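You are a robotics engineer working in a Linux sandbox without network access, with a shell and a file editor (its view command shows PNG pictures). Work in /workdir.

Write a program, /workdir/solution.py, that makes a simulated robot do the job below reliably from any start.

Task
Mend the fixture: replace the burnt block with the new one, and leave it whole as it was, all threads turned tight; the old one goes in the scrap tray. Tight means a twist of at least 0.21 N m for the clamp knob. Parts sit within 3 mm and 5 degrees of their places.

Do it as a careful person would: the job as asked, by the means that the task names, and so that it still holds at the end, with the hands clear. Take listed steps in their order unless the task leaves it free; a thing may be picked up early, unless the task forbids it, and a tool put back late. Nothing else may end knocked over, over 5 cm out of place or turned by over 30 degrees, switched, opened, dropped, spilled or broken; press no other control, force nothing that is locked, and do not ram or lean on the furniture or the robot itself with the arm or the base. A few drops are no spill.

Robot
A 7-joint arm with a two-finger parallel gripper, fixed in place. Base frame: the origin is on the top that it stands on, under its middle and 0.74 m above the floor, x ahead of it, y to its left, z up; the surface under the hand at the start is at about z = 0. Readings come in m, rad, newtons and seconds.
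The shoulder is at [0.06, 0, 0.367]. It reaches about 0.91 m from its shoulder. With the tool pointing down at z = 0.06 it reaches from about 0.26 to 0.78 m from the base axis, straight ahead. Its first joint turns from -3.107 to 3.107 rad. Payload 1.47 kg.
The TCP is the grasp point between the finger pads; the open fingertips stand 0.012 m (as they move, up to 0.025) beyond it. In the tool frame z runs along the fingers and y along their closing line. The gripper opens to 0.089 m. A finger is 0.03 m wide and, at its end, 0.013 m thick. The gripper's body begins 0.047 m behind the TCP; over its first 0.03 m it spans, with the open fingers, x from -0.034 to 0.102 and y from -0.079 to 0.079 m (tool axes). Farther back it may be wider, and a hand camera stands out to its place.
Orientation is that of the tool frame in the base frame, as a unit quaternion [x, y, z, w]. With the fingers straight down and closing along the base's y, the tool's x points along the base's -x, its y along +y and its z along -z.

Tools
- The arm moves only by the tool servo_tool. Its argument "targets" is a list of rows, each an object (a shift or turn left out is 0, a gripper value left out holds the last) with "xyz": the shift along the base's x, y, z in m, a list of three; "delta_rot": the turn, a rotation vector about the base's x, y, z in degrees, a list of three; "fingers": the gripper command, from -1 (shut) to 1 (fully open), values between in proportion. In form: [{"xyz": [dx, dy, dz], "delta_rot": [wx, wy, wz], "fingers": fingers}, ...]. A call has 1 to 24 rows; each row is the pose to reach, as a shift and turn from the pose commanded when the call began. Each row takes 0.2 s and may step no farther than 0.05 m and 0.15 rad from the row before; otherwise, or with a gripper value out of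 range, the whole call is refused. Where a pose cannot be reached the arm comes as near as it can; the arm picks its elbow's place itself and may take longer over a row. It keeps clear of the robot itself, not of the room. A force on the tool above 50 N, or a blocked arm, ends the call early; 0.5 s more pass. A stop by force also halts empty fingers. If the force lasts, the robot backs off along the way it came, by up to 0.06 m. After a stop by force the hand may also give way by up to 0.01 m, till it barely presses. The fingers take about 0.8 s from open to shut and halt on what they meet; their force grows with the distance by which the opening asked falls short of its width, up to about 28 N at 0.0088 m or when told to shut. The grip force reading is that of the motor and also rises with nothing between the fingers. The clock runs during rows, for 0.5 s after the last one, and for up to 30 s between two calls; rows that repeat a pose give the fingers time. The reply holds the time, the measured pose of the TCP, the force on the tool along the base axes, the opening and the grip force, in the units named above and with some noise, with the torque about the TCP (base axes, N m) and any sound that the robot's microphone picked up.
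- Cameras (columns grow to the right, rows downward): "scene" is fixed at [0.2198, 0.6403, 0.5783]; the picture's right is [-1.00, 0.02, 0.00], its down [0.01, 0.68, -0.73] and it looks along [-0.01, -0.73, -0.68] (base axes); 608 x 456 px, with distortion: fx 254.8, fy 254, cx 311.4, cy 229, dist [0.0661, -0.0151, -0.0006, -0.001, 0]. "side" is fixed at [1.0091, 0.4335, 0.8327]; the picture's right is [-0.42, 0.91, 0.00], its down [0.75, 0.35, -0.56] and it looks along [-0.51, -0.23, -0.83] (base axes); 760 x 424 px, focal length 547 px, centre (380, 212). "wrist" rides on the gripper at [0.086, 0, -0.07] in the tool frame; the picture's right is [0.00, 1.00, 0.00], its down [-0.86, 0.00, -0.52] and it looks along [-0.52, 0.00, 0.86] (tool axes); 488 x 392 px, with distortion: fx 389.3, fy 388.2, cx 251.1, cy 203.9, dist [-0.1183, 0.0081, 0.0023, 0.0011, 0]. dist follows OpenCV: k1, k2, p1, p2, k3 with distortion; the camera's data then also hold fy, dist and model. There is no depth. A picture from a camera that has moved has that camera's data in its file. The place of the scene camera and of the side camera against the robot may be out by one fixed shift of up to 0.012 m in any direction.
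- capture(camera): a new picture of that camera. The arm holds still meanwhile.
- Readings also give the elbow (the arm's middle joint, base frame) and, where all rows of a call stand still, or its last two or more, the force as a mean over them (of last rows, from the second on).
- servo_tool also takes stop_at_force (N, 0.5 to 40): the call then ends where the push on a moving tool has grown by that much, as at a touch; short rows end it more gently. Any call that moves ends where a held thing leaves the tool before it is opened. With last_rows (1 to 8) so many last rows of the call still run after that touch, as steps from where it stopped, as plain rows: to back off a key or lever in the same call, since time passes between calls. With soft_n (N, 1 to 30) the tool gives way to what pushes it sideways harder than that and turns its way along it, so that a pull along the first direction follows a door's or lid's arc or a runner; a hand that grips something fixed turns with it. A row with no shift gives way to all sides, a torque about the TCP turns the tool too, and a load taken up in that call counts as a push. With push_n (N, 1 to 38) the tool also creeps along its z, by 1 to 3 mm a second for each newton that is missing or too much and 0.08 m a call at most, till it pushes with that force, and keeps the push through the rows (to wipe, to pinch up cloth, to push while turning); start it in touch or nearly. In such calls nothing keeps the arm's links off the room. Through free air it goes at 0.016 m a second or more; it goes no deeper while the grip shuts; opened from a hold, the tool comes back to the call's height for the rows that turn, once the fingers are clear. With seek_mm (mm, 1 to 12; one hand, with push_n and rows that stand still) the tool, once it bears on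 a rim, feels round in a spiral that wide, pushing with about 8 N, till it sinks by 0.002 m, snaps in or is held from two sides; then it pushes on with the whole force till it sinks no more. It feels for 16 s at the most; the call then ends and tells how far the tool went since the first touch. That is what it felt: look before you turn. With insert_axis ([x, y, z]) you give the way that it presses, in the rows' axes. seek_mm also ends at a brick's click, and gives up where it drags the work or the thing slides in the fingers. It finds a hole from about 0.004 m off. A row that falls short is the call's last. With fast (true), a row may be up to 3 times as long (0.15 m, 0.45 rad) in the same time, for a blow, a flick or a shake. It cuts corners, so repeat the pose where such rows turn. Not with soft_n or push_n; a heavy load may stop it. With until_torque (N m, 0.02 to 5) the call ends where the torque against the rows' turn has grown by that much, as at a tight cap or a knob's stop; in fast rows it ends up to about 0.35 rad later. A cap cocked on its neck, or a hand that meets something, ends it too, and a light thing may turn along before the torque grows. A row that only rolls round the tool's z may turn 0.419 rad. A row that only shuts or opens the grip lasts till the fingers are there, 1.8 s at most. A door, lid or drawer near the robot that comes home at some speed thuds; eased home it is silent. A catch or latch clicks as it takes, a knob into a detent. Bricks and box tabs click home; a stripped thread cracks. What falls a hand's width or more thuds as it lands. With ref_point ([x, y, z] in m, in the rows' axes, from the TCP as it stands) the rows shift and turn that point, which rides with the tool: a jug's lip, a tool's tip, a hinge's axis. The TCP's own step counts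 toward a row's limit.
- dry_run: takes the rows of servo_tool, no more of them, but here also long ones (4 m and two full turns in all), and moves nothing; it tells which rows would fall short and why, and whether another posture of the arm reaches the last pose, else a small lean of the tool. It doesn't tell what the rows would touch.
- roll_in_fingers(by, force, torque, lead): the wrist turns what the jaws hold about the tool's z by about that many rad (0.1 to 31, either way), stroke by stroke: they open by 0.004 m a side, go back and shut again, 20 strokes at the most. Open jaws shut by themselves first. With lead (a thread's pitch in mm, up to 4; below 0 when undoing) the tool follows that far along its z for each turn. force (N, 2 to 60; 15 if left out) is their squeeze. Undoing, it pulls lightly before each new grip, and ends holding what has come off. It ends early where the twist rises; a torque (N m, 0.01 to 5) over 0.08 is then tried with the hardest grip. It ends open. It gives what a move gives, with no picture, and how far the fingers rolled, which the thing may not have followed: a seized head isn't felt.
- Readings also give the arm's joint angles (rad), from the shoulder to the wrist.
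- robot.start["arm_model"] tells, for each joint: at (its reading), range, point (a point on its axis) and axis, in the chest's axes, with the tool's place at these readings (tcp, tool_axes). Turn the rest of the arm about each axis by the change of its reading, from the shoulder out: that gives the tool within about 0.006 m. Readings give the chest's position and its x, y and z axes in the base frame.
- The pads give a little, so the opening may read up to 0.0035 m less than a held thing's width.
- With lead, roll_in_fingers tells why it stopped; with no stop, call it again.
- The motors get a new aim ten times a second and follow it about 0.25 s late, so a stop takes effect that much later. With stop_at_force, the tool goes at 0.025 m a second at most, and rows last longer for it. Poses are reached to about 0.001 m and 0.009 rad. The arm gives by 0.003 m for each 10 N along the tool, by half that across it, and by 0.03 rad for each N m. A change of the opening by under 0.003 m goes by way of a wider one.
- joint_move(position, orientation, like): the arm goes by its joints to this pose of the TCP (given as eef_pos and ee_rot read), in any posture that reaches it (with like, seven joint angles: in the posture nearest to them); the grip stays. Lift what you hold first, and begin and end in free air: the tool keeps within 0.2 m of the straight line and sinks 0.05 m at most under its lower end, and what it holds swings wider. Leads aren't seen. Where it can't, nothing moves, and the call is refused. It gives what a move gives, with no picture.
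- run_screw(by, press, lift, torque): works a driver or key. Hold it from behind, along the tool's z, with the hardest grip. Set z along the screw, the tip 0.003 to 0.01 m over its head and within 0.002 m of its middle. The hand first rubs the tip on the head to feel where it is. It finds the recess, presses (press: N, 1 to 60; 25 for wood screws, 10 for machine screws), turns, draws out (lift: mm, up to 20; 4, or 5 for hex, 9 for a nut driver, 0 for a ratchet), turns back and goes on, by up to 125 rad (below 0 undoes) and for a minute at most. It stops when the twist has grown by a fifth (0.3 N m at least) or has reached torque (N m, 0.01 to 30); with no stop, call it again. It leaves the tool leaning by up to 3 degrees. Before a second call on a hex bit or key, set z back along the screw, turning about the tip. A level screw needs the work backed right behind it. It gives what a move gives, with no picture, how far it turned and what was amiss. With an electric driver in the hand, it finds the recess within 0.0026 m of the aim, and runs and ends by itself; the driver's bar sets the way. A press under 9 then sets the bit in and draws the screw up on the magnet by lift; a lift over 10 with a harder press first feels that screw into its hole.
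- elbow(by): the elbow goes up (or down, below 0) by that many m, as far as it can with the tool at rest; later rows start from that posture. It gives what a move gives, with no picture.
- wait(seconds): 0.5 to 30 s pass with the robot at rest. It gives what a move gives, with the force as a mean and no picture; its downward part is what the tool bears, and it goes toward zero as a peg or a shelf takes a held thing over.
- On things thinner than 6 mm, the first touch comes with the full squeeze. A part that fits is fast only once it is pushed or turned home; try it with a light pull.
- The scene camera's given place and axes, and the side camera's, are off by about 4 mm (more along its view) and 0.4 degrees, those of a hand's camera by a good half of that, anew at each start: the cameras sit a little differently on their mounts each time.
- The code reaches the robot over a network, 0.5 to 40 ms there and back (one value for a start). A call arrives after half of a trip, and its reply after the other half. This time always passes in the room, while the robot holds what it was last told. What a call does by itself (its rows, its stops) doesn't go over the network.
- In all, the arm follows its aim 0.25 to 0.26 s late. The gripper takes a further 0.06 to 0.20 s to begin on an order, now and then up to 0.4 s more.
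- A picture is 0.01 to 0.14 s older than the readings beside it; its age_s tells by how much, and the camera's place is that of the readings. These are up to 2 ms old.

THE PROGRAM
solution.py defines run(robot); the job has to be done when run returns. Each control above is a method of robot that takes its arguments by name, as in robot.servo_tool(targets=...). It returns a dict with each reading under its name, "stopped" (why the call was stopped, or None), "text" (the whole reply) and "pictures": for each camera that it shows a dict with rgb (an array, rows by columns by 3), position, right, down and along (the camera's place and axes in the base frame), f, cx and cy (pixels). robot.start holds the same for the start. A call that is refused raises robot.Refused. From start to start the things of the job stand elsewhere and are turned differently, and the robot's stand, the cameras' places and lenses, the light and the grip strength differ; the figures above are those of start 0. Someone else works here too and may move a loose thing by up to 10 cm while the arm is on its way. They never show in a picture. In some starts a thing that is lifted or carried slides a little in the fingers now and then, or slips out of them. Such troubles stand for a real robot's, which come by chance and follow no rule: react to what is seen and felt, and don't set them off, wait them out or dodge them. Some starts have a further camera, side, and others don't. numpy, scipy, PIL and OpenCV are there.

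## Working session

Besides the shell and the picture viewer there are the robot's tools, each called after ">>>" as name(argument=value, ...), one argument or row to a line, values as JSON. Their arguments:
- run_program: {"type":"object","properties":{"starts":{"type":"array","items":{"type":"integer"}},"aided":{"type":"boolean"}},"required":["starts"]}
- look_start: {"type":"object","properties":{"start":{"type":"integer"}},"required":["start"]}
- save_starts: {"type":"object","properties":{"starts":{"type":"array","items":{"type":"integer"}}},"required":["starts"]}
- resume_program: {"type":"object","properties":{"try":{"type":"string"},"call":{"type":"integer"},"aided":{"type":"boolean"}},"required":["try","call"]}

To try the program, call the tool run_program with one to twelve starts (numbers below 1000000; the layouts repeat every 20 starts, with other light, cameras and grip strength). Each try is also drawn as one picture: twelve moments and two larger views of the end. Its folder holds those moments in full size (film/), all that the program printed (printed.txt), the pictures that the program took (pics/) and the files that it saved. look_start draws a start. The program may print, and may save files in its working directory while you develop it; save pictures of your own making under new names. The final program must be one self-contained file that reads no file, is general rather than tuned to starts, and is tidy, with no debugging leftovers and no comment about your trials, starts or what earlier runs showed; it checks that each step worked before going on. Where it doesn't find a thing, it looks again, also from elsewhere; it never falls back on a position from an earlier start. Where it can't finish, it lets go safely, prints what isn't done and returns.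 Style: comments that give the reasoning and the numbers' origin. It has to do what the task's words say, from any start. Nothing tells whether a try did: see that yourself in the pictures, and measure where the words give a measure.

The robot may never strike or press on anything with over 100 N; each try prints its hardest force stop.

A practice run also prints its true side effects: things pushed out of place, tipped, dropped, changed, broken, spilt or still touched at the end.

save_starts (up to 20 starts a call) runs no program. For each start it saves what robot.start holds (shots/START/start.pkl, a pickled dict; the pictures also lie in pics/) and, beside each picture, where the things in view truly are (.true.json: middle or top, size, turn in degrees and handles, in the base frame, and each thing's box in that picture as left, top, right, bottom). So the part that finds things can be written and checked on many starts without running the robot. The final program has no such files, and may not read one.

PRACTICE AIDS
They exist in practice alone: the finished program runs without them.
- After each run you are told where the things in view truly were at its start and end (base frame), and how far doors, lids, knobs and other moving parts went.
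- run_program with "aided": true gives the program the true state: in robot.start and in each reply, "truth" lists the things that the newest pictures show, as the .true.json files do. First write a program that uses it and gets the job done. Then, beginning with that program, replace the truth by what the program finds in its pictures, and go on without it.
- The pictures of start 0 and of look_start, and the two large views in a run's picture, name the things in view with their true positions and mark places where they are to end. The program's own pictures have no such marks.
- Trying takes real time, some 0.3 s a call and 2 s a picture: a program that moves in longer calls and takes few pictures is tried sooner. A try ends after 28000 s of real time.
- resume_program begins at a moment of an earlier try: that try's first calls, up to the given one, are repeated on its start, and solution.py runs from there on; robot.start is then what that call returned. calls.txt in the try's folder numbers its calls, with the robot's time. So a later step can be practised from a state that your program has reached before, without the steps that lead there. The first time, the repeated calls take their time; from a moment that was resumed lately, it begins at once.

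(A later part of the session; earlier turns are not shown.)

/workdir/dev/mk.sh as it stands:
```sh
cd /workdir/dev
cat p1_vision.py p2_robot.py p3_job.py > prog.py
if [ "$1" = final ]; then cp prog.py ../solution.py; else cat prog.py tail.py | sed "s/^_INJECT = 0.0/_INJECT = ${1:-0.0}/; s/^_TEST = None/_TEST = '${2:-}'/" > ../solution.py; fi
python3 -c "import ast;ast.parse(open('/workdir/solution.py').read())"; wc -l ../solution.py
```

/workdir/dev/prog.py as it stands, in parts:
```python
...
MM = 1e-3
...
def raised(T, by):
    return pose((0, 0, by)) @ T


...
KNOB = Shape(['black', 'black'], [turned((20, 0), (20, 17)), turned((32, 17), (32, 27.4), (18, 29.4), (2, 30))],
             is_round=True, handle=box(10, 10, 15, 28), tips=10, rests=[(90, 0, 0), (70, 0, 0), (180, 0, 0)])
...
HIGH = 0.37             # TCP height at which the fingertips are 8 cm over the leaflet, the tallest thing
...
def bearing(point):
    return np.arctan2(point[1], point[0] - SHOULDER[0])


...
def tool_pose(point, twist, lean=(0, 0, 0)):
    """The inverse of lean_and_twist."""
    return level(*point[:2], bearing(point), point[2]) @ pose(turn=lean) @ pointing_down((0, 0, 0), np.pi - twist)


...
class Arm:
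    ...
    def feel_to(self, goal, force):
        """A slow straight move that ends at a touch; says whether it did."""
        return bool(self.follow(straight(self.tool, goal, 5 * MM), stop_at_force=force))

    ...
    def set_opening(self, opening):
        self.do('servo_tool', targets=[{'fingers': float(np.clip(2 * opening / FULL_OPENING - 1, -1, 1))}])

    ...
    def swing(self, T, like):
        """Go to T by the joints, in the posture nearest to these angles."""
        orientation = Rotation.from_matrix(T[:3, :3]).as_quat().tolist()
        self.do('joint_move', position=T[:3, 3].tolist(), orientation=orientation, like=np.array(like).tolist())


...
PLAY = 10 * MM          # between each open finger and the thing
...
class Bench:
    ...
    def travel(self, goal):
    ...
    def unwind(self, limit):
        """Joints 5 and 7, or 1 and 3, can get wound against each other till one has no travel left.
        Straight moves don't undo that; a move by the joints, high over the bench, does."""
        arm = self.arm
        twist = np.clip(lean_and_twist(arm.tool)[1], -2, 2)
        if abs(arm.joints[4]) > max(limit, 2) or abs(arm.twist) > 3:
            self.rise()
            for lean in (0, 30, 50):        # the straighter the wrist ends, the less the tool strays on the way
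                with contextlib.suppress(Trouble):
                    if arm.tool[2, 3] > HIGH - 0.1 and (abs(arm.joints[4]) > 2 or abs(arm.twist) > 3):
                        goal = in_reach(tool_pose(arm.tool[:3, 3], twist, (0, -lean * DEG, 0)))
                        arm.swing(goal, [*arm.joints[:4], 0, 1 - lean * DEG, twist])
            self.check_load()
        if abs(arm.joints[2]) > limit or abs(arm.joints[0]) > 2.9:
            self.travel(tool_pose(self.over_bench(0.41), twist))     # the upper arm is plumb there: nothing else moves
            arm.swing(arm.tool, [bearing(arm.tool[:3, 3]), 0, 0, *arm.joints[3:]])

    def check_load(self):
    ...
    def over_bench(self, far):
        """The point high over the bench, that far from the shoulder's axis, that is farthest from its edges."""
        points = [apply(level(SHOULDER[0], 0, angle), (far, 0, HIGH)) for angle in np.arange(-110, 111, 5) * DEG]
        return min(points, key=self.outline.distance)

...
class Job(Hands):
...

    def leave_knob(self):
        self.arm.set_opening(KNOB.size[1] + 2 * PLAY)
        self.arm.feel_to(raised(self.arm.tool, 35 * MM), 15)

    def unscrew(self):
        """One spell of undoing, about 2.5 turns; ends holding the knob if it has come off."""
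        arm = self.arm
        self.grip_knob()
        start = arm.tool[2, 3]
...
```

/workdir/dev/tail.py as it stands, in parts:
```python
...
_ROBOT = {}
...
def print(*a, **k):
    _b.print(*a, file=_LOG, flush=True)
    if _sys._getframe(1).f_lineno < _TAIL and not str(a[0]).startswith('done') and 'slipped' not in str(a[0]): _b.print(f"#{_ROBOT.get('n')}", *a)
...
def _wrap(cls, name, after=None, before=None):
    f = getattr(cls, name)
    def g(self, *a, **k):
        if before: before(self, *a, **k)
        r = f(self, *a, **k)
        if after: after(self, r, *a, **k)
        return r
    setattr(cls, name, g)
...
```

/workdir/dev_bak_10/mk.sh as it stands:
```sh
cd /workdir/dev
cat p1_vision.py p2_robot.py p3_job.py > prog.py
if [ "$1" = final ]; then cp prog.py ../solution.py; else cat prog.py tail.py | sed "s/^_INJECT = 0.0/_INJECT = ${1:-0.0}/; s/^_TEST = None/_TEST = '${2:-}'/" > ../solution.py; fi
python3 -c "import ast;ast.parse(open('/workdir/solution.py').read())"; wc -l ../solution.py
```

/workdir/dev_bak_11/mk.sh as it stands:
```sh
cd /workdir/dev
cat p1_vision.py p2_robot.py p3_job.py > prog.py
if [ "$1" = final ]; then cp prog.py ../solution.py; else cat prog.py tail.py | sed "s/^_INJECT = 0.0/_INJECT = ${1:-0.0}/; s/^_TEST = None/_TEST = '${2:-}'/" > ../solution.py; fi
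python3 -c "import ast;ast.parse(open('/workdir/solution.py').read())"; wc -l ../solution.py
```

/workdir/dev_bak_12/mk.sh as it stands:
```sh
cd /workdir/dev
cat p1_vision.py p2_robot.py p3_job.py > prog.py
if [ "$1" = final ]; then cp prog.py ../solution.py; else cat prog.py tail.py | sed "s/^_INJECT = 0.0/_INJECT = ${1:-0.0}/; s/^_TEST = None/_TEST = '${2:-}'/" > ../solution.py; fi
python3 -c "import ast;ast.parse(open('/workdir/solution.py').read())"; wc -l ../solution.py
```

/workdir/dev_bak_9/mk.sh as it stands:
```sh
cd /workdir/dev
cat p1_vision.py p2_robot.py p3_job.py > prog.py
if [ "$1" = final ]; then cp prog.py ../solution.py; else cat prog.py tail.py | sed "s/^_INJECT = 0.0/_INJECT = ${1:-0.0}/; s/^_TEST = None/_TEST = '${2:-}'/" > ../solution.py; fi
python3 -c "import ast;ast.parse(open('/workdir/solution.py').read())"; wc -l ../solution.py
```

```bash
cd /workdir && grep -A14 "'by': 31" runs/076_start3103/log.txt | cut -c1-520; echo; grep -B3 -A8 "'by': 31" runs/076_start3109/log.txt | cut -c1-520; grep -h "joint_move" runs/0[67]*/log.txt | cut -c1-330 | tail -30
```

```text
   #190 t=519.0 roll_in_fingers {'by': 31, 'lead': 1.25, 'torque': 0.2, 'force': 25} [0.2004, 0.43, 0.0814] j7 3.08 force: [-0.4, 0.8, -0.4] | mean force: [-0.07, -0.08, -0.04] | wrist_torque: [0.0, -0.02, 0.01] | width: 0.0472 | grasp_force: 0.0 | fingers rolled: 19.199 | strokes: 7
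   #191 t=519.9 servo_tool {} [0.2004, 0.43, 0.0814] j7 3.08 force: [0.3, 0.8, 0.1] | mean force: [-0.24, 0.01, 0.35] | wrist_torque: [0.03, 0.0, 0.0] | width: 0.0518 | grasp_force: 0.2
   #194 t=531.1 joint_move {'position': [0.201, 0.4302, 0.3688], 'orientation': [-0.05621156261556541, 0.9984188801441589, 3.441965511611161e-18, 6.113552428884146e-17], 'like': [2.81, 0.559, -1.829, 1.972, 0.0, 1.0, -2.0]} [0.2008, 0.4305, 0.3689] j7 -2.27 force: [0.2, -0.1, -0.4] | wrist_torque: [0.01, -0.03, -0.01] | width: 0.0518 | grasp_force: 0.0
   #195 t=532.3 servo_tool {} [0.1635, 0.4294, 0.3704] j7 -2.36 force: [0.3, -0.8, 0.1] | wrist_torque: [0.01, 0.0, -0.01] | width: 0.0518 | grasp_force: 0.0 | out of reach, approached as far as the arm can: row 3 (row 3: the arm would meet the robot's body; short by 0.005 m and 0.017 rad)
the hand did not get to [0.06 0.41 0.37]: it fell short; trying again
   #196 t=533.0 servo_tool {} [0.1638, 0.4294, 0.3705] j7 -2.36 force: [-0.2, -0.1, 0.0] | wrist_torque: [0.02, -0.01, 0.02] | width: 0.0518 | grasp_force: 0.0 | out of reach, approached as far as the arm can: row 1 (row 1: the arm would meet the robot's body; short by 0.027 m and 0.052 rad)
the hand did not get to [0.06 0.41 0.37]: it fell short; trying again
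   #197 t=533.8 servo_tool {} [0.1638, 0.4294, 0.3705] j7 -2.36 force: [-0.4, 0.4, -0.4] | wrist_torque: [-0.01, -0.04, -0.02] | width: 0.0518 | grasp_force: 0.1 | out of reach, approached as far as the arm can: row 1 (row 1: the arm would meet the robot's body; short by 0.026 m and 0.052 rad)
the hand did not get to [0.06 0.41 0.37]: it fell short; trying again
   #198 t=534.6 servo_tool {} [0.1638, 0.4294, 0.3705] j7 -2.36 force: [-0.3, 0.2, -0.6] | wrist_torque: [-0.02, 0.0, -0.01] | width: 0.0518 | grasp_force: 0.1 | out of reach, approached as far as the arm can: row 1 (row 1: the arm would meet the robot's body; short by 0.027 m and 0.052 rad)
the hand did not get to [0.06 0.41 0.37]: it fell short; trying again
   #199 t=535.3 servo_tool {} [0.1638, 0.4294, 0.3705] j7 -2.36 force: [0.1, 0.4, 0.2] | wrist_torque: [-0.02, 0.0, 0.02] | width: 0.0518 | grasp_force: 0.1 | out of reach, approached as far as the arm can: row 1 (row 1: the arm would meet the robot's body; short by 0.026 m and 0.052 rad)
the hand did not get to [0.06 0.41 0.37]: it fell short; trying again
   #200 t=536.1 servo_tool {} [0.1638, 0.4294, 0.3705] j7 -2.36 force: [0.1, 1.5, 0.2] | wrist_torque: [0.0, 0.0, 0.02] | width: 0.0518 | grasp_force: 0.0 | out of reach, approached as far as the arm can: row 1 (row 1: the arm would meet the robot's body; short by 0.027 m and 0.052 rad)
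the hand did not get to [0.06 0.41 0.37]: it fell short; trying again

   #206 at [0.2017, 0.4302, 0.1153] [0.883, 0.361, 0.354, 2.3, -0.253, 0.518, 0.176] lack 0.004
   #207 t=477.7 elbow {'by': 0.0071992865471384145} [0.2018, 0.4301, 0.115] j7 0.04 force: [0.3, 0.4, 0.3] | wrist_torque: [0.02, -0.01, -0.01] | width: 0.0509 | grasp_force: 0.0
   #215 settled [ 0.5 -0.2  0.1] [ 0.1 -0.3  0.1]
   #216 t=550.3 roll_in_fingers {'by': 31, 'lead': 1.25, 'torque': 0.2, 'force': 25} [0.2004, 0.4301, 0.0813] j7 3.06 force: [-0.3, -0.4, -0.1] | mean force: [0.06, -0.18, 0.14] | wrist_torque: [0.0, 0.02, 0.02] | width: 0.0475 | grasp_force: 0.1 | fingers rolled: 19.199 | strokes: 7
   #217 t=551.2 servo_tool {} [0.2004, 0.4301, 0.0812] j7 3.06 force: [0.7, -0.2, 0.6] | mean force: [0.11, 0.08, 0.14] | wrist_torque: [-0.03, 0.02, 0.02] | width: 0.052 | grasp_force: 0.1
   #220 t=562.5 joint_move {'position': [0.2008, 0.4298, 0.3695], 'orientation': [-0.05628382800304642, 0.9984148089373092, 3.446390490384549e-18, 6.113527499931959e-17], 'like': [2.824, 0.539, -1.834, 1.976, 0.0, 1.0, -2.0]} [0.2007, 0.4295, 0.3697] j7 -2.28 force: [0.6, -0.2, 0.6] | wrist_torque: [-0.02, 0.03, -0.03] | width: 0.052 | grasp_force: 0.1
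   #221 t=563.6 servo_tool {} [0.1643, 0.429, 0.3696] j7 -2.36 force: [-0.1, 0.5, -0.7] | wrist_torque: [-0.01, -0.01, 0.0] | width: 0.052 | grasp_force: 0.1 | out of reach, approached as far as the arm can: row 3 (row 3: the arm would meet the robot's body; short by 0.007 m and 0.017 rad)
the hand did not get to [0.06 0.41 0.37]: it fell short; trying again
   #222 t=564.3 servo_tool {} [0.164, 0.4296, 0.3698] j7 -2.36 force: [-0.6, 0.2, 0.7] | wrist_torque: [0.01, 0.01, 0.01] | width: 0.052 | grasp_force: 0.1 | out of reach, approached as far as the arm can: row 1 (row 1: the arm would meet the robot's body; short by 0.026 m and 0.052 rad)
the hand did not get to [0.06 0.41 0.37]: it fell short; trying again
   #223 t=565.1 servo_tool {} [0.164, 0.4295, 0.3697] j7 -2.36 force: [0.3, 0.2, -0.6] | wrist_torque: [0.0, -0.03, -0.01] | width: 0.052 | grasp_force: 0.0 | out of reach, approached as far as the arm can: row 1 (row 1: the arm would meet the robot's body; short by 0.026 m and 0.052 rad)
the hand did not get to [0.06 0.41 0.37]: it fell short; trying again
   #6 t=11.0 joint_move {'position': [0.4575, -0.106, 0.3706], 'orientation': [-0.4242533549019025, 0.9055407693071271, -0.0020011950702919935, 0.0010005975351460672], 'like': [-0.26060239174734096, 0.0, 0.0, 2.145, 0.227, 1.236, 1.81]} [0.4576, -0.1057, 0.3704] j7 2.01 force: [-0.5, 0.2, 0.4] | wrist_torque: [0.01, 0.03, 0.02] 
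   #242 t=580.6 joint_move {'position': [0.3715, 0.2691, 0.3728], 'orientation': [0.8884232910845563, 0.459025114627169, -5.440023698573294e-17, 2.810718186782047e-17], 'like': [-0.719, -0.216, 1.232, 1.95, 0.0, 1.0, -0.2412954639967535]} [0.3714, 0.2694, 0.3727] j7 -0.52 force: [0.1, -0.3, 0.6] | wrist_torque: [0.03, -0.01, 0.0
   #337 t=860.9 joint_move {'position': [0.4643, 0.0701, 0.3701], 'orientation': [0.9909816670087389, -0.13399752106879018, 0.0, 2.83276944882399e-16], 'like': [0.17167929493668171, 0.0, 0.0, 2.15, -0.112, 1.218, 0.538]} [0.4638, 0.0703, 0.3705] j7 0.44 force: [-0.8, 0.7, -0.2] | wrist_torque: [-0.02, 0.01, 0.03] | width: 0.0738
   #243 t=596.6 joint_move {'position': [0.4588, 0.1063, 0.3706], 'orientation': [0.9208411685964444, -0.3899327424024032, 0.001999655089243093, 6.122501348976278e-17], 'like': [0.2604931396563785, 0.0, 0.0, 2.142, 0.188, 1.229, 0.901]} [0.4587, 0.1063, 0.3705] j7 1.06 force: [0.5, 0.3, 0.1] | wrist_torque: [-0.02, 0.0, 0.01] | 
   #277 t=644.9 joint_move {'position': [0.3451, 0.2396, 0.3064], 'orientation': [0.87938462113098, 0.4761120541619615, -5.384677807437313e-17, 2.9153455158245864e-17], 'like': [1.089, -0.644, -0.339, 2.808, 0.0, 1.0, -0.29355803412649983]} [0.3455, 0.2392, 0.3061] j7 -0.30 force: [-0.1, 0.4, -0.2] | wrist_torque: [0.0, 0.01, -0
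   #242 t=580.1 joint_move {'position': [0.3475, -0.1044, 0.3695], 'orientation': [0.8849443468459547, 0.46569679297305316, -5.4187213089422184e-17, 2.8515704344381864e-17], 'like': [-0.939, 0.096, -0.087, 2.246, 0.0, 1.0, -1.317167757612616]} [0.3473, -0.1041, 0.3695] j7 -1.31 force: [0.5, -0.3, 0.3] | wrist_torque: [0.01, -0.0
   #6 t=12.1 joint_move {'position': [0.4563, 0.1058, 0.3686], 'orientation': [-0.6450896736973993, 0.7641062181469965, 0.0010001390289882158, -2.832155379561051e-16], 'like': [0.2608850683734472, 0.0, 0.0, 2.152, 0.15, 1.22, 1.873]} [0.4558, 0.1058, 0.3681] j7 2.00 force: [-0.7, 0.5, 0.7] | wrist_torque: [0.01, -0.02, 0.03] | w
   #135 t=417.1 joint_move {'position': [0.3687, 0.3204, 0.3513], 'orientation': [0.6998701021708191, 0.7142701450343609, -4.285468402212124e-17, 4.37364323421423e-17], 'like': [-0.03, 1.061, 1.749, 1.627, 0.0, 1.0, -0.7871673979104785]} [0.3683, 0.3206, 0.3516] j7 -0.14 force: [0.1, 0.2, 0.1] | wrist_torque: [0.03, -0.04, -0.02
   #147 t=440.0 joint_move {'position': [0.4943, 0.0172, 0.2847], 'orientation': [0.9115604580930357, -0.4111660628520003, -5.581697986164654e-17, -2.5176660139486078e-17], 'like': [0.89, 1.229, -1.738, 1.765, 0.0, 1.0, 0.8870490497530898]} [0.4939, 0.0175, 0.2847] j7 0.47 force: [-0.4, 0.2, 0.0] | wrist_torque: [0.0, 0.01, 0.0]
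   #31 t=134.6 joint_move {'position': [0.2005, -0.4688, 0.3689], 'orientation': [0.06895567575463907, 0.9976197245349658, -4.2223173797980724e-18, 6.108659012090051e-17], 'like': [-2.639, 0.538, 1.639, 1.852, 0.0, 1.0, 2.0]} [0.2004, -0.469, 0.3687] j7 2.12 force: [0.0, -0.3, 0.0] | wrist_torque: [0.01, 0.01, -0.01] | width: 0.
   #50 t=231.6 joint_move {'position': [0.1996, -0.4692, 0.3694], 'orientation': [0.06995111613662125, 0.9975504204556483, -4.283270523674898e-18, 6.108234646995531e-17], 'like': [-2.627, 0.569, 1.644, 1.84, 0.0, 1.0, 2.0]} [0.1995, -0.4691, 0.369] j7 2.12 force: [0.0, -0.2, 0.2] | wrist_torque: [0.0, 0.0, 0.0] | width: 0.0525 |
   #45 t=220.8 joint_move {'position': [0.2498, -0.5168, 0.3715], 'orientation': [0.038608356084480835, 0.9992544194750674, -2.3640799849600338e-18, 6.11866863171994e-17], 'like': [-2.072, 0.422, 1.061, 1.597, 0.0, 1.0, 2.0]} [0.2497, -0.5166, 0.3719] j7 2.16 force: [0.0, 0.6, -0.2] | wrist_torque: [0.01, 0.0, 0.0] | width: 0.05
   #49 t=225.8 joint_move {'position': [0.2511, -0.5199, 0.3697], 'orientation': [0.03847161793520373, 0.9992596932797038, -2.355707188118357e-18, 6.118700924459778e-17], 'like': [-2.025, 0.426, 1.011, 1.574, 0.0, 1.0, 2.0]} [0.2507, -0.5204, 0.3693] j7 2.16 force: [0.5, 0.0, 0.4] | wrist_torque: [-0.04, 0.0, -0.02] | width: 0.0
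   #162 t=628.4 joint_move {'position': [0.5016, -0.0218, 0.3715], 'orientation': [0.9724961772153962, 0.23291883844258046, -5.95482165304936e-17, 1.426216549799128e-17], 'like': [0.386, 0.483, -0.675, 1.372, 0.0, 1.0, -0.5194818939248123]} [0.5015, -0.0217, 0.3712] j7 -0.50 force: [0.6, -0.2, 0.1] | wrist_torque: [-0.01, 0.02, 
   #194 t=531.1 joint_move {'position': [0.201, 0.4302, 0.3688], 'orientation': [-0.05621156261556541, 0.9984188801441589, 3.441965511611161e-18, 6.113552428884146e-17], 'like': [2.81, 0.559, -1.829, 1.972, 0.0, 1.0, -2.0]} [0.2008, 0.4305, 0.3689] j7 -2.27 force: [0.2, -0.1, -0.4] | wrist_torque: [0.01, -0.03, -0.01] | width: 0
   #220 t=562.5 joint_move {'position': [0.2008, 0.4298, 0.3695], 'orientation': [-0.05628382800304642, 0.9984148089373092, 3.446390490384549e-18, 6.113527499931959e-17], 'like': [2.824, 0.539, -1.834, 1.976, 0.0, 1.0, -2.0]} [0.2007, 0.4295, 0.3697] j7 -2.28 force: [0.6, -0.2, 0.6] | wrist_torque: [-0.02, 0.03, -0.03] | width: 
```

```bash
cd /workdir && python - <<'EOF'
import glob,re,ast,collections
rows=[]
for f in sorted(glob.glob('runs/0[5-7]*/log.txt')):
    prev=''
    for l in open(f):
        m=re.match(r'\s+#(\d+) at (\[.*?\]) (\[.*?\]) lack (.*)',l)
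        if m:
            j=ast.literal_eval(m[3]); rows.append((f[5:19],int(m[1]),m[2],j,float(m[4])))
print(len(rows))
big=[r for r in rows if abs(r[3][6])>3]
print(len(big))
for r in big[:40]: print(r)
print('j1')
for r in [r for r in rows if abs(r[3][0])>2.6][:25]: print(r)
EOF
grep -c "fell short" runs/06[89]*/log.txt runs/07[0-3]*/log.txt | grep -v ":0"
```

```text
5302
5
('070_start2906/', 254, '[0.3761, 0.3195, 0.1175]', [1.742, 0.449, -0.698, 2.499, -2.129, 0.574, 3.037], -0.049)
('071_start3005/', 251, '[0.2758, -0.1855, 0.0472]', [0.485, 0.62, -0.56, 2.635, -1.122, 0.651, 3.014], -0.057)
('073_start3040/', 136, '[0.5031, 0.0232, 0.2163]', [0.86, 1.031, -1.391, 1.754, -2.082, -1.325, 3.065], 0.145)
('073_start3045/', 128, '[0.2919, -0.2772, 0.1183]', [-0.621, 0.141, -0.002, 2.857, -2.416, 0.848, 3.026], -0.105)
('073_start3059/', 151, '[0.5, -0.027, 0.218]', [0.78, 1.333, -1.646, 1.798, -1.822, -1.588, 3.06], 0.216)
j1
('070_start2906/', 260, '[0.4022, 0.3234, 0.2171]', [2.84, -0.328, -2.04, 2.18, -0.394, 0.85, 1.855], 0.01)
('070_start2906/', 268, '[0.4634, 0.3386, 0.168]', [3.06, -1.468, -1.639, 1.182, -0.953, 1.915, 0.977], 0.127)
('070_start2906/', 285, '[0.3232, 0.3504, 0.0434]', [3.06, -1.511, -2.035, 2.498, -2.587, 1.953, 2.34], 0.148)
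('070_start2906/', 302, '[0.3436, 0.3551, 0.0429]', [2.882, -1.171, -1.991, 2.154, -1.431, 1.014, -1.468], 0.132)
('070_start2906/', 319, '[0.4711, 0.2, 0.0918]', [2.719, -0.628, -2.3, 2.231, -0.831, 0.635, 1.026], 0.035)
('071_start2902/', 232, '[0.33, 0.1174, 0.066]', [2.656, -0.286, -2.463, 2.78, -0.915, 0.229, 1.161], 0.009)
runs/070_start2902/log.txt:9
runs/070_start2906/log.txt:1
runs/073_start3040/log.txt:3
```

```bash
cd /workdir && python - <<'EOF'
p='dev/p2_robot.py'; s=open(p).read()
old="""            self.travel(tool_pose(self.over_bench(0.41), twist))     # the upper arm is plumb there: nothing else moves
            arm.swing(arm.tool, [bearing(arm.tool[:3, 3]), 0, 0, *arm.joints[3:]])
"""
new="""            try:
                self.travel(tool_pose(self.over_bench(0.41), twist))     # the upper arm is plumb there: the tool stays
            finally:                        # if the swung elbow itself bars the way there, any high place has to do
                if arm.tool[2, 3] > HIGH - 0.05:
                    arm.swing(arm.tool, [bearing(arm.tool[:3, 3]), 0, 0, *arm.joints[3:]])
"""
assert old in s; open(p,'w').write(s.replace(old,new))
p='dev/p3_job.py'; s=open(p).read()
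old="""    def leave_knob(self):
        self.arm.set_opening(KNOB.size[1] + 2 * PLAY)
        self.arm.feel_to(raised(self.arm.tool, 35 * MM), 15)
"""
new="""    def leave_knob(self):
        \"\"\"A roll leaves the last joint at its end. Turn it back at once, or the next move swings the elbow aside.\"\"\"
        arm = self.arm
        arm.set_opening(KNOB.size[1] + 2 * PLAY)
        arm.feel_to(raised(arm.tool, 35 * MM), 15)
        if abs(arm.twist) > 2:
            self.travel(tool_pose(arm.tool[:3, 3], 0))
"""
assert old in s; open(p,'w').write(s.replace(old,new))
open('dev/tail.py','a').write("""_wrap(Job, 'leave_knob', lambda s, r: print(f"   #{_ROBOT['n']} left knob", s.arm.joints, s.arm.reply['elbow']), lambda s: print(f"   #{_ROBOT['n']} after roll", s.arm.joints, s.arm.reply['elbow']))
_wrap(Arm, 'swing', lambda s, r, *a: print(f"   #{_ROBOT['n']} swung to", s.joints), lambda s, *a: print(f"   #{_ROBOT['n']} swing from", s.joints))
if _TEST == 'wound':
    _leave = Job.leave_knob
    def _leave2(self):
        if self.arm.twist > 3 and not _ROBOT.get('w'):
            _ROBOT['w'] = 1; _b.print('old leave', self.arm.joints)
            self.arm.set_opening(KNOB.size[1] + 2 * PLAY); self.arm.feel_to(raised(self.arm.tool, 35 * MM), 15)
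        else: _leave(self)
    Job.leave_knob = _leave2
""")
EOF
bash dev/mk.sh 0.0 wound; awk 'length>120' dev/prog.py
```

```text
2238 ../solution.py
```

>>> run_program(
  starts=[3103,3109,3105,3100],
  aided=true,
)

```text
start 3103: the program ran to its end; ended at 644 s after 233 calls; force stops 0; side effects: none; picture: runs/077_start3103/film.png
truly, at the start (base frame, m): block middle [0.2, 0.378, 0.026], turned 90.0 degrees; block middle [0.316, 0.388, 0.01], turned -76.0 degrees; guide plate middle [0.2, 0.43, 0.036], turned 90.0 degrees; clamp knob middle [0.2, 0.43, 0.057], turned 90.0 degrees; burnt block middle [0.2, 0.482, 0.026], turned 90.0 degrees; scrap top [0.21, 0.735, 0.004], turned 89.0 degrees; exchange stand middle [0.146, 0.219, 0.005], turned 81.0 degrees
truly, at the end (base frame, m): block middle [0.2, 0.378, 0.026], turned 90.0 degrees; block middle [0.2, 0.482, 0.026], turned -90.0 degrees; guide plate middle [0.2, 0.429, 0.036], turned 90.0 degrees; clamp knob middle [0.2, 0.43, 0.057], turned 4.0 degrees; burnt block middle [0.21, 0.735, 0.014], turned 87.0 degrees; scrap top [0.21, 0.735, 0.004], turned 89.0 degrees; exchange stand middle [0.146, 0.219, 0.005], turned 81.0 degrees; fixture leaflet middle [-0.144, 0.486, 0.133], turned 93.0 degrees
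old leave [1.848, 0.51, -0.548, 2.279, 0.618, 0.487, 3.046]
#195 the hand did not get to [0.06 0.41 0.37]: it fell short; trying again
#232 The fixture is mended; the knob took 0.38 N m.
cpu 32 calls 233

start 3109: the program ran to its end; ended at 686 s after 259 calls; force stops 0; side effects: none; picture: runs/077_start3109/film.png
truly, at the start (base frame, m): block middle [0.2, 0.378, 0.026], turned 90.0 degrees; block middle [0.336, 0.221, 0.01], turned 113.0 degrees; guide plate middle [0.2, 0.43, 0.036], turned 90.0 degrees; clamp knob middle [0.2, 0.43, 0.057], turned 90.0 degrees; burnt block middle [0.2, 0.482, 0.026], turned 90.0 degrees; scrap top [0.232, 0.679, 0.004], turned 120.0 degrees; fixture leaflet middle [-0.034, 0.546, 0.133], turned 96.0 degrees; scrap tray middle [0.232, 0.679, 0.014], turned 120.0 degrees
truly, at the end (base frame, m): block middle [0.2, 0.378, 0.026], turned 90.0 degrees; block middle [0.2, 0.482, 0.026], turned -90.0 degrees; guide plate middle [0.2, 0.429, 0.036], turned 89.0 degrees; clamp knob middle [0.2, 0.43, 0.057], turned 4.0 degrees; burnt block middle [0.232, 0.679, 0.014], turned 120.0 degrees; scrap top [0.232, 0.679, 0.004], turned 120.0 degrees; fixture leaflet middle [-0.034, 0.546, 0.133], turned 96.0 degrees; scrap tray middle [0.232, 0.679, 0.014], turned 120.0 degrees
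old leave [1.864, 0.515, -0.562, 2.274, 0.588, 0.497, 3.081]
#208 the hand did not get to [0.06 0.41 0.37]: it fell short; trying again
#258 The fixture is mended; the knob took 0.38 N m.
cpu 31 calls 259

start 3105: the program ran to its end; ended at 678 s after 260 calls; force stops 0; side effects: none; picture: runs/077_start3105/film.png
truly, at the start (base frame, m): block middle [0.2, -0.522, 0.026], turned 90.0 degrees; block middle [0.215, -0.662, 0.01], turned -8.0 degrees; guide plate middle [0.2, -0.47, 0.036], turned 90.0 degrees; clamp knob middle [0.2, -0.47, 0.057], turned 90.0 degrees; burnt block middle [0.2, -0.418, 0.026], turned 90.0 degrees; scrap top [0.1, -0.209, 0.004], turned 55.0 degrees; scrap tray middle [0.1, -0.209, 0.014], turned 55.0 degrees
truly, at the end (base frame, m): block middle [0.2, -0.522, 0.026], turned 90.0 degrees; block middle [0.2, -0.418, 0.026], turned -90.0 degrees; guide plate middle [0.2, -0.47, 0.036], turned 89.0 degrees; clamp knob middle [0.2, -0.47, 0.057], turned 7.0 degrees; burnt block middle [0.101, -0.21, 0.014], turned 55.0 degrees; scrap top [0.1, -0.209, 0.004], turned 55.0 degrees; fixture leaflet middle [-0.04, -0.586, 0.133], turned 87.0 degrees
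#259 The fixture is mended; the knob took 0.37 N m.
cpu 36 calls 260

start 3100: the program ran to its end; ended at 669 s after 261 calls; force stops 0; side effects: none; picture: runs/077_start3100/film.png
truly, at the start (base frame, m): block middle [0.572, 0.15, 0.026], turned -180.0 degrees; block middle [0.756, 0.249, 0.01], turned -113.0 degrees; guide plate middle [0.52, 0.15, 0.036], turned -180.0 degrees; clamp knob middle [0.52, 0.15, 0.057], turned -180.0 degrees; burnt block middle [0.468, 0.15, 0.026], turned -180.0 degrees; scrap top [0.251, 0.218, 0.004], turned -174.0 degrees; fixture leaflet middle [0.517, -0.14, 0.133], turned 171.0 degrees; scrap tray middle [0.251, 0.218, 0.014], turned -174.0 degrees; exchange stand middle [0.738, 0.086, 0.005], turned -160.0 degrees
truly, at the end (base frame, m): block middle [0.572, 0.15, 0.026], turned 180.0 degrees; block middle [0.468, 0.15, 0.026], turned 0.0 degrees; guide plate middle [0.519, 0.15, 0.036], turned 179.0 degrees; clamp knob middle [0.52, 0.15, 0.057], turned 107.0 degrees; burnt block middle [0.249, 0.219, 0.014], turned -173.0 degrees; scrap top [0.251, 0.218, 0.004], turned -174.0 degrees; fixture leaflet middle [0.517, -0.14, 0.133], turned 171.0 degrees; exchange stand middle [0.738, 0.086, 0.005], turned -160.0 degrees
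old leave [1.004, 0.632, -0.665, 2.143, 0.705, 0.592, 3.011]
#260 The fixture is mended; the knob took 0.36 N m.
cpu 34 calls 261
```

```bash
cd /workdir && for s in 3103 3105 3100; do echo == $s; grep -E "after roll|left knob|swing from|swung to" runs/077_start$s/log.txt | cut -c1-200; done; grep -A12 "after roll" runs/077_start3105/log.txt | sed -n 1,16p | cut -c1-220
```

```text
== 3103
   #26 after roll [0.258, 0.75, 0.958, 2.224, -1.004, 0.712, -2.801] [0.263, 0.098, 0.5619]
   #31 left knob [0.853, 0.358, 0.384, 2.309, -0.271, 0.513, 0.195] [0.1413, 0.1256, 0.6251]
   #42 after roll [0.267, 0.74, 0.958, 2.229, -1.03, 0.716, -2.782] [0.2605, 0.0973, 0.5632]
   #47 left knob [1.073, 0.332, 0.176, 2.311, -0.126, 0.51, 0.089] [0.1225, 0.1302, 0.6272]
   #192 swing from [2.819, 0.557, -1.817, 2.012, 0.571, 1.325, 3.054]
   #193 swung to [2.983, 0.316, -1.859, 2.03, 0.323, 1.223, -2.257]
   #194 swing from [3.051, 0.45, -1.92, 2.028, 0.438, 1.302, -2.354]
   #195 swung to [0.946, -0.122, 0.363, 2.046, 0.049, 1.213, -2.035]
   #202 after roll [1.597, 0.469, -0.311, 2.283, 0.339, 0.442, 2.204] [0.0743, 0.1779, 0.6057]
   #206 left knob [1.176, 0.342, 0.077, 2.313, -0.058, 0.489, 0.051] [0.1147, 0.1378, 0.6243]
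   #230 after roll [1.127, 0.442, 0.115, 2.307, -0.12, 0.394, -0.672] [0.1289, 0.1609, 0.6093]
   #232 left knob [1.11, 0.346, 0.136, 2.318, -0.094, 0.48, -0.672] [0.1187, 0.137, 0.6255]
== 3105
   #31 after roll [-1.901, 0.621, 0.599, 2.126, -0.634, 0.574, -3.058] [0.0205, -0.2034, 0.5802]
   #35 left knob [-1.382, 0.424, 0.099, 2.162, -0.082, 0.562, 0.061] [0.0964, -0.1644, 0.612]
   #45 after roll [-1.92, 0.62, 0.618, 2.124, -0.628, 0.585, -3.06] [0.0222, -0.2014, 0.5805]
   #49 left knob [-1.393, 0.417, 0.108, 2.162, -0.084, 0.565, 0.061] [0.0956, -0.1633, 0.6142]
   #212 after roll [-0.377, 0.815, -0.929, 2.075, 0.979, 0.785, 2.85] [0.2631, -0.1248, 0.5464]
   #217 left knob [-1.016, 0.435, -0.262, 2.154, 0.201, 0.583, -0.141] [0.1388, -0.15, 0.6085]
   #224 after roll [-0.494, 0.724, -0.778, 2.096, 0.827, 0.667, 1.808] [0.2373, -0.1373, 0.5611]
   #226 left knob [-0.431, 0.651, -0.862, 2.114, 0.747, 0.723, 1.859] [0.2309, -0.122, 0.5781]
   #257 after roll [-1.382, 0.52, 0.094, 2.157, -0.103, 0.463, -0.593] [0.1007, -0.1851, 0.5942]
   #259 left knob [-1.386, 0.431, 0.103, 2.164, -0.082, 0.55, -0.599] [0.0948, -0.1665, 0.6099]
== 3100
   #25 after roll [-0.457, 0.679, 0.752, 2.135, -0.806, 0.63, -2.941] [0.2688, -0.0624, 0.5723]
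   #29 left knob [0.12, 0.414, 0.19, 2.189, -0.143, 0.55, 0.099] [0.2254, 0.0305, 0.616]
   #35 after roll [-0.497, 0.7, 0.799, 2.122, -0.817, 0.672, -2.941] [0.269, -0.0701, 0.5682]
   #39 left knob [0.086, 0.408, 0.225, 2.187, -0.171, 0.562, 0.12] [0.2212, 0.0267, 0.6155]
   #216 after roll [0.796, 0.571, -0.457, 2.152, 0.494, 0.525, 1.963] [0.2166, 0.1246, 0.5888]
   #220 left knob [0.377, 0.421, -0.061, 2.182, 0.052, 0.545, -0.047] [0.2164, 0.0596, 0.6129]
   #258 after roll [0.361, 0.506, -0.042, 2.183, 0.047, 0.447, -0.583] [0.2372, 0.0625, 0.5989]
   #260 left knob [0.365, 0.417, -0.047, 2.192, 0.038, 0.527, -0.567] [0.2119, 0.0561, 0.6132]
   #31 after roll [-1.901, 0.621, 0.599, 2.126, -0.634, 0.574, -3.058] [0.0205, -0.2034, 0.5802]
   #32 t=127.9 servo_tool {} [0.1998, -0.4699, 0.0811] j7 -3.06 force: [0.5, -0.4, -0.3] | mean force: [0.01, -0.25, -0.11] | wrist_torque: [-0.02, -0.01, 0.0] | width: 0.0518 | grasp_force: 0.1
   #35 at [0.1997, -0.4698, 0.1164] [-1.382, 0.424, 0.099, 2.162, -0.082, 0.562, 0.061] lack 0.001
   #35 left knob [-1.382, 0.424, 0.099, 2.162, -0.082, 0.562, 0.061] [0.0964, -0.1644, 0.612]
   #36 at [0.1977, -0.4606, 0.1615] [-1.381, 0.29, 0.099, 2.201, -0.037, 0.646, 0.087] lack 0.004
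   #37 t=140.8 elbow {'by': 0.007097831129260099} [0.1977, -0.4607, 0.1614] j7 0.09 force: [0.2, -0.8, -0.3] | wrist_torque: [-0.04, 0.01, 0.01] | width: 0.0518 | grasp_force: 0.0
      like 0.98 edges 0.98 colour 0.95
 #38 recognise1 knob 0.98 [200.1, -470.5, 45.9] yaw -1.6 tilt 0.0 ERR [0.1, -0.5, 0.9] dyaw 66.4 truetilt 0
   #39 t=141.7 servo_tool {} [0.1977, -0.4606, 0.1614] j7 0.09 force: [0.3, 0.1, 0.0] | mean force: [0.04, 0.19, -0.05] | wrist_torque: [0.01, 0.01, 0.0] | width: 0.0518 | grasp_force: 0.1
   #40 at [0.199, -0.4688, 0.1095] [-1.407, 0.44, 0.122, 2.162, -0.105, 0.55, 0.08] lack -0.001
   #44 settled [-0.3  0.2 -0.3] [-0.3  0.   0.2]
   #45 t=213.7 roll_in_fingers {'by': -31, 'lead': -1.25, 'force': 25} [0.1999, -0.4701, 0.0846] j7 -3.06 force: [-0.8, 0.2, 0.4] | mean force: [0.02, -0.13, 0.05] | wrist_torque: [-0.03, 0.03, -0.03] | width: 0.0471 | g
   #45 after roll [-1.92, 0.62, 0.618, 2.124, -0.628, 0.585, -3.06] [0.0222, -0.2014, 0.5805]
   #46 t=214.6 servo_tool {} [0.1999, -0.4701, 0.0846] j7 -3.06 force: [-0.6, -0.9, 0.4] | mean force: [-0.04, -0.27, -0.1] | wrist_torque: [-0.02, -0.02, 0.01] | width: 0.0521 | grasp_force: 0.1
   #49 at [0.1994, -0.4705, 0.1193] [-1.393, 0.417, 0.108, 2.162, -0.084, 0.565, 0.061] lack 0.0
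   #49 left knob [-1.393, 0.417, 0.108, 2.162, -0.084, 0.565, 0.061] [0.0956, -0.1633, 0.6142]
```

```bash
cd /workdir && sed -i 's/        if abs(arm.twist) > 2:\n            self.travel(tool_pose(arm.tool/X/' dev/p3_job.py && python - <<'EOF'
p='dev/p3_job.py'; s=open(p).read()
old="        if abs(arm.twist) > 2:\n            self.travel(tool_pose(arm.tool[:3, 3], 0))"
assert old in s
open(p,'w').write(s.replace(old,old.replace("> 2:","> 1.5:")))
EOF
diff dev_bak_10/p1_vision.py dev/p1_vision.py; sed -n 1,268p dev/p3_job.py
```

```text
220c220,222
< FRAME = [BASE, STUD, turned((16, 0), (16, PLATE_SEAT))] + [box(54, 40, 0, RIM_TOP, x) for x in (-POCKET_X, POCKET_X)]
---
> COLLAR = turned((16, 0), (16, PLATE_SEAT))
> TABS = box(236, 24, 0, 7)       # by which the base is bolted down
> FRAME = [BASE, STUD, COLLAR, TABS] + [box(54, 40, 0, RIM_TOP, x) for x in (-POCKET_X, POCKET_X)]
655c657
<     for z, yaw, roll, pitch in grid((0, 15, 30), range(0, 180, 6), (-22, 0, 22), (-25, -12, 0, 12, 25)):
---
>     for z, yaw, roll, pitch in grid((0, 15, 30), range(0, 180, 6), (-50, -22, 0, 22, 50), (-25, -12, 0, 12, 25)):


# ---------------------------------------------------------------- handling

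# The hand's lean about its closing line (above 0 the camera goes up) at which it clears the bench.
LEAN_RANGE = (-35 * DEG, 56 * DEG)


def proper_grip(shape, yaw=0.0):
    """The tool, in the thing's frame: square over its middle, closing across its width."""
    return pointing_down((0, 0, shape.tips + fingertip(shape.size[1])), yaw)


def seat_cost(shape, k):
    """A part fits in any of its seats, but the plate goes back the way round that it was if the arm allows."""
    return 1.5 * k * (shape is PLATE)


def setting_down(shape, grip, slack=12 * DEG):
    """The tool's orientation that sets a held thing down upright, or else as near to that as a quarter turn
    allows; and how many quarter turns it will then lack. By slack, it may be left to settle by itself."""
    if abs(grip[1, 2]) > 0.7:       # held by top and foot; the plate, on its edge, lies down from 13 degrees on
        return pointing_down((0, 0, 0), 0) @ pose(turn=(-25 * DEG * np.sign(grip[1, 2]) * (shape is PLATE), 0, 0)), 1
    pitch = np.arctan2(grip[0, 2], -grip[2, 2])
    options = [(abs(quarters), abs(lean), lean) for quarters in (-2, -1, 0, 1, 2)
               for lean in [pitch + quarters * np.pi / 2] if abs(lean - np.clip(lean, *LEAN_RANGE)) < slack]
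    quarters, _, lean = min(options)
    return pointing_down((0, 0, 0), 0) @ pose(turn=(0, np.clip(lean, *LEAN_RANGE), 0)), quarters


def makeshift_grips(shape, T):
    """Grips (tool pose, width, cost) for a thing that lies toppled, askew or out of straight reach."""
    if shape.is_round:
        across = np.arctan2(T[2, 1], T[2, 0]) + np.pi / 2
        lines = [(apply(level(0, 0, across + k * 30 * DEG), (1, 0, 0)), shape.size[1]) for k in range(12)]
        lines += [(sign * UP, shape.size[2]) for sign in (1, -1)]       # for when it has rolled up against something
    else:
        axes = (1, 2) if shape is PLATE else (0, 1)
        lines = [(sign * np.eye(3)[k], shape.size[k]) for k in axes for sign in (1, -1)]
    shifts = np.insert(grid(*[np.arange(-24, 25, 1.5) * MM] * 2), 1, 0, axis=1)
    for (line, width), lean in itertools.product(lines, (0, 8, -8, 15, -15, 25, -25, 35, -35, 45, 55)):
        y = T[:3, :3] @ line
        if abs(y[2]) > np.sin(40 * DEG):
            continue
        z = unit(y * y[2] - UP)
        tool = np.eye(4)
        tool[:3] = np.c_[np.cross(y, z), y, z, apply(T, shape.middle if line[2] else shape.handle.mean(0))]
        tool = backed_off(tool @ pose(turn=(0, lean * DEG, 0)), fingertip(width))
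        grip = inv(tool) @ T
        later, quarters = setting_down(shape, grip, 3 * DEG)        # the rest of the slack is for slips and errors
        # Shift the pads to cover most of the handle, yet stay off the bench both now and when setting down.
        tips = np.vstack([finger_points(width), finger_points(width + 2 * PLAY)])
        now, then = (apply(R, tips)[:, 2].min() + shifts @ R[2, :3] - shape.lowest(R @ grip) for R in (tool, later))
        off_pad = np.abs(apply(grip, shape.handle)[None] - shifts[:, None] - (fingertip(width) - 14 * MM) * UP)
        covered = ((off_pad[..., 0] < 15 * MM) & (off_pad[..., 2] < 14 * MM)).mean(1)       # a pad is 30 by 28 mm
        # Higher or to one side, they may clear the tray's floor, the fixture's base or the tray's rim.
        for margin, aside in grid((2, 7, POCKET_FLOOR + 1, 29), (0, -7, 7, -14, 14)) * MM:
            merit = (covered - 40 * np.abs(shifts[:, 0] - aside)) * (now > margin) * (then > 2 * MM)
            if merit.max() > 0.15:
                cost = 3 + 5 * quarters - 2 * merit.max() + 50 * abs(aside) + 2 * abs(line[2])
                yield tool @ pose(shifts[merit.argmax()]), width, cost
    if shape is PLATE and tilt(T) < 55 * DEG:       # by its bridge, from inside its recesses: needs no room round it
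        for yaw in (-90 * DEG, 90 * DEG):
            yield T @ pointing_down((0, 0, 8 * MM + fingertip(BRIDGE * MM)), yaw), BRIDGE * MM, 2


def distinct(grips):
    """The cheapest of these grips for each orientation of the tool."""
    dearest_first = sorted(grips, key=lambda grip: -grip[-1])
    return {tuple(grip[0][:3, :3].round(2).ravel()): grip for grip in dearest_first}.values()


class Hands(Bench):
    """Picking things up and putting them down."""

    def grip_effort(self, tool, width, play=PLAY):
        return max(self.effort(backed_off(tool, by), width + 2 * play, empty=True) for by in (0, 0.03))

    def choose_grip(self, thing, seats, play=PLAY):
        """The best grip, if any, as (tool pose, width, opening on the way to it):
        the proper one if it can be had, and can then reach a seat."""
        shape, T = thing.shape, thing.pose
        options = []
        if tilt(T) < 20 * DEG:
            for yaw in np.arange(0, 360, 30 if shape.is_round else 180) * DEG:
                grip = proper_grip(shape, yaw)
                awkward = [2 * (abs(lean_and_twist(seat @ grip)[1]) > TWIST - 0.1) + seat_cost(shape, k)
                           for k, seat in enumerate(seats)]
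                options.append((T @ grip, shape.size[1], min(awkward, default=0)))

        def effort(option):
            tool, width, cost = option
            return cost + self.grip_effort(tool, width, play)

        best = min(options, key=effort, default=None)
        if best is None or effort(best) > 2.5:
            best = min(options + list(makeshift_grips(shape, T)), key=effort, default=None)
        if best is None or effort(best) == np.inf:
            return None
        if tilt(T) < 20 * DEG and not any(best is option for option in options):
            thing.cramped.append(T[:2, 3])
        return best[0], best[1], best[1] + 2 * play

    def distance_to_others(self, thing, T, from_above=True):
        """How far the thing, lying at T, would be from everything else: as seen from above, or in space."""
        points = apply(T, thing.shape.points)
        points[:, 2] = 2 * MM if from_above else np.maximum(points[:, 2], 2 * MM)      # within the leaflet's foot
        return min(solid.distance(apply(inv(S), points)).min()
                   for solid, S in self.solids([other for other in self.things if other is not thing]))

    def pick(self, thing, views, seats):
        """Grip the thing that the views have just shown, and lift it clear."""
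        arm, shape = self.arm, thing.shape
        grip = self.choose_grip(thing, seats)
        if grip is None and self.push_clear(thing):
            return
        grip = grip or self.choose_grip(thing, seats, LEAST_PLAY)
        if grip is None:
            self.push_clear(thing, anyhow=True)
            raise Trouble(f'the fingers had no room at the {thing.name}')
        tool, width, opening = grip
        depth = apply(inv(tool) @ thing.pose, shape.corners)[:, 2].min()
        arm.set_opening(opening)
        self.travel(backed_off(tool, fingertip(arm.opening) - depth + 12 * MM))
        # A last look from just above: it gives a second line of sight, and someone may have moved the thing.
        views = views + [self.look(thing)]
        T = fit_at_rest(shape, views, thing.pose)
        seen = likeness(shape, views, T) >= LIKELY
        if not seen:            # lines of sight can miss each other by 1 mm: then the close one counts
            T = fit_pose(shape, views[-1:], thing.pose, LYING_FLAT)
            seen = likeness(shape, views[-1:], T) >= LIKELY and norm(T[:3, 3] - thing.pose[:3, 3]) < 3 * MM
        if thing.in_doubt('where it was', seen):
            raise Trouble(f'the {thing.name} is no longer as it was')
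        T = T if seen else thing.pose
        if shape.is_round:      # the fit can't tell its turn about its own axis
            T = T @ level(0, 0, -heading(inv(thing.pose) @ T))
        tool, thing.pose = T @ inv(thing.pose) @ tool, T
        self.close_on(thing, tool, width)
        self.lift()

    def pushes(self, thing):
        """Ways to slide a thing with the shut fingers flat on one of its sides: (tool pose, run-up, shift)."""
        shape, T = thing.shape, thing.pose
        middle = apply(T, shape.middle)
        side = T[:3, np.abs(T[2, :2]).argmin()]         # the more level one of its x and y axes
        yaws = np.arctan2(side[1], side[0]) + np.arange(4) * np.pi / 2
        for yaw in yaws:
            ahead = level(0, 0, yaw)[:3, 0]
            tools = [pose(turn=aside * outward(middle)) @ leaning_out(middle, lean) @ pointing_down((0, 0, 0), turn)
                     for lean, aside in grid((0, 15, 30, -15), (0, 20, -20)) * DEG for turn in yaws]
            for k, tool in enumerate(tools):
                tips = apply(tool, finger_points(0))
                tips = tips[tips[:, 2] < tips[:, 2].min() + 20 * MM]
                back = ((middle - apply(T, shape.corners)) @ ahead).max() + ((tips - tips.mean(0)) @ ahead).max()
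                place = middle - tips.mean(0) - (back + 5 * MM) * ahead
                tools[k] = pose((*place[:2], shape.lowest(T) + 3 * MM - tips[:, 2].min())) @ tool
            tool = min(tools, key=lambda tool: self.effort(tool, 0))
            if self.effort(tool, 0) < np.inf:           # far off square, the fingers would slide along the side
                for aslant, length in grid((0, -10, 10), (25, 50, 80, 110, 140)):
                    yield tool, 5 * MM * ahead, level(0, 0, yaw + aslant * DEG)[:3, 0] * length * MM

    def push_clear(self, thing, anyhow=False):
        """The fingers have no room round the thing: slide it over bare mat to where they have, if there is a way.
        anyhow: slide it as far as it goes, from where a second push may get it there."""
        arm, shape, T = self.arm, thing.shape, thing.pose
        unpropped = shape.resting(levelled(shape, T), apply(T, shape.middle)[:2])
        grips, pushes = distinct(makeshift_grips(shape, unpropped)), list(self.pushes(thing))

        def effort(tool, _, shift):
            way = [pose(share * shift) for share in np.linspace(0, 1, 8)]
            gaps = [self.distance_to_others(thing, S @ T, from_above=False) for S in way]
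            if min(gaps) < min(gaps[0], 3 * MM) - 1 * MM or any(self.effort(S @ tool, 0) == np.inf for S in way):
                return np.inf
            S = way[-1]
            bare = self.free[map_index(apply(S @ T, shape.points)[:, :2])].mean()
            gripping = 0 if anyhow else min((cost + self.grip_effort(S @ grip, width) for grip, width, cost in grips),
                                            default=0)
            return (gripping + (-15 if anyhow else 15) * norm(shift)
                    - 50 * min(self.distance_to_others(thing, S @ T), 0.04) - 10 * bare)

        thing.pose = None           # it is no obstacle to itself
        efforts = [effort(*push) for push in pushes]
        thing.pose = T
        if min(efforts, default=np.inf) == np.inf:
            return False
        tool, run_up, shift = pushes[np.argmin(efforts)]
        arm.set_opening(0)
        self.travel(in_reach(raised(tool, 45 * MM)))
        if arm.feel_to(tool, 4) or arm.feel_to(pose(run_up + shift) @ tool, 10):
            self.failed.append(tool)
        thing.pose = pose((arm.tool - tool)[:3, 3] * (1, 1, 0) - run_up) @ T
        arm.feel_to(in_reach(pose(45 * MM * UP - run_up) @ arm.tool), 15)
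        return True

    def close_on(self, thing, tool, width):
        arm = self.arm
        above, opening = arm.tool, arm.opening
        if arm.feel_to(tool, 4):        # a fingertip is on something: grip just over that
            arm.feel_to(backed_off(arm.tool, 1 * MM), 10)
        else:
            arm.settle(tool)
        if norm(arm.tool[:3, 3] - tool[:3, 3]) < 8 * MM:
            arm.set_opening(0)
            if abs(arm.opening - width) < 3.5 * MM:
                self.held, arm.grip, thing.shaky = thing, inv(arm.tool) @ thing.pose, False
                arm.grip[1, 3] -= apply(arm.grip, thing.shape.middle)[1]      # the fingers centre it
                return
            arm.set_opening(opening)
        self.failed.append(tool)
        arm.feel_to(above, 15)
        raise Trouble(f'the fingers did not get hold of the {thing.name}')

    def lift(self):
        """Straight up, gently in case it is caught, till the load is well clear of everything."""
        arm = self.arm
        by = next((by for by in np.arange(15, 90, 2) * MM if self.clearance([raised(arm.tool, by)])[0] > 12 * MM), 0.09)
        goal = in_reach(raised(arm.tool, by))
        stopped = arm.feel_to(goal, 15)
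        if stopped and arm.opening > 8 * MM:
            arm.do('wait', seconds=0.8)
        self.check_load()
        if stopped and goal[2, 3] - arm.tool[2, 3] > 5 * MM:
            thing = self.held
            self.let_go()
            raise Trouble(f'the {thing.name} is caught')

    def measure_grip(self, view):
        """See how the load sits in the fingers. The pads leave it free only to slide between them."""
        shape, arm = HELD_BLOCK if self.held.shape is BLOCK else self.held.shape, self.arm

        def fitted(grip, x, z, pitch, spread):
            T = fit_edges(shape, [view], lambda step: view.tool @ nudged(grip, step, shape.middle), spread,
                          start=np.array([x * MM, 0, z * MM, 0, pitch * DEG, 0]))
            return likeness(shape, [view], T), inv(view.tool) @ T

        def best_of(grip, slides, spread):
            return max((fitted(grip, *slide, spread) for slide in slides), key=lambda match: match[0])

        def bettered(match, grip, slides):
            slid = best_of(grip, slides, (8 * MM, 0.7 * MM, 8 * MM, 1.5 * DEG, 15 * DEG, 1.5 * DEG))
            return slid if slid[0] > match[0] + 0.08 else match

        # A chamfer is only 1.5 mm wide, so from a single start the fit could take one of its edges for the other.
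        tight = (1.5 * MM, 0.7 * MM, 1.5 * MM, 1 * DEG, 3 * DEG, 1.5 * DEG)
        best = unmoved = best_of(arm.grip, grid((0, -1, 1), (0, 1), (0,)), tight)
        if best[0] < SURE:
            best = bettered(best, arm.grip, grid((-6, 0, 6), (0, 6), (-20, 0, 20)))
        if best[0] < SURE and shape is PLATE:       # the fit may have caught on the wrong cross edges
            best = bettered(best, best[1], grid((-12, -6, 6, 12), (0,), (0,)))
        # In the hand's shade it shows fewer of its edges; but of many slides tried, one may fit as well by chance.
        seen = best[0] >= LIKELY - 0.1 * (best is unmoved)
        if seen:
            arm.grip = best[1]
        self.held.shaky = not seen or best is not unmoved
        return seen

    def let_go(self):
        """Open the fingers and draw them off the thing."""
        arm, thing = self.arm, self.held
        thing.pose, self.held = arm.tool @ arm.grip, None
        depth = apply(arm.grip, thing.shape.corners)[:, 2].min()
        arm.set_opening(arm.opening + 2 * PLAY)
        arm.feel_to(in_reach(backed_off(arm.tool, fingertip(arm.opening) - depth + 20 * MM)), 15)

    def set_down(self, spots, in_tray=False, sequel=lambda xy, yaw: 0):
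        """Lower the load at the best of these (xy, yaw, outward lean, cost) till it rests, and let go.
        sequel: what speaks against a spot when the thing is to be taken up again."""
        arm, shape = self.arm, self.held.shape
```

```bash
cd /workdir && bash dev/mk.sh final && awk 'length>120' solution.py; md5sum solution.py; cp solution.py /tmp/solution_final_078.py; rm -rf dev_bak_12; cp -r dev dev_bak_12
```

```text
2006 ../solution.py
0f02154698eccaf46e0973668eddbaa3  solution.py
```

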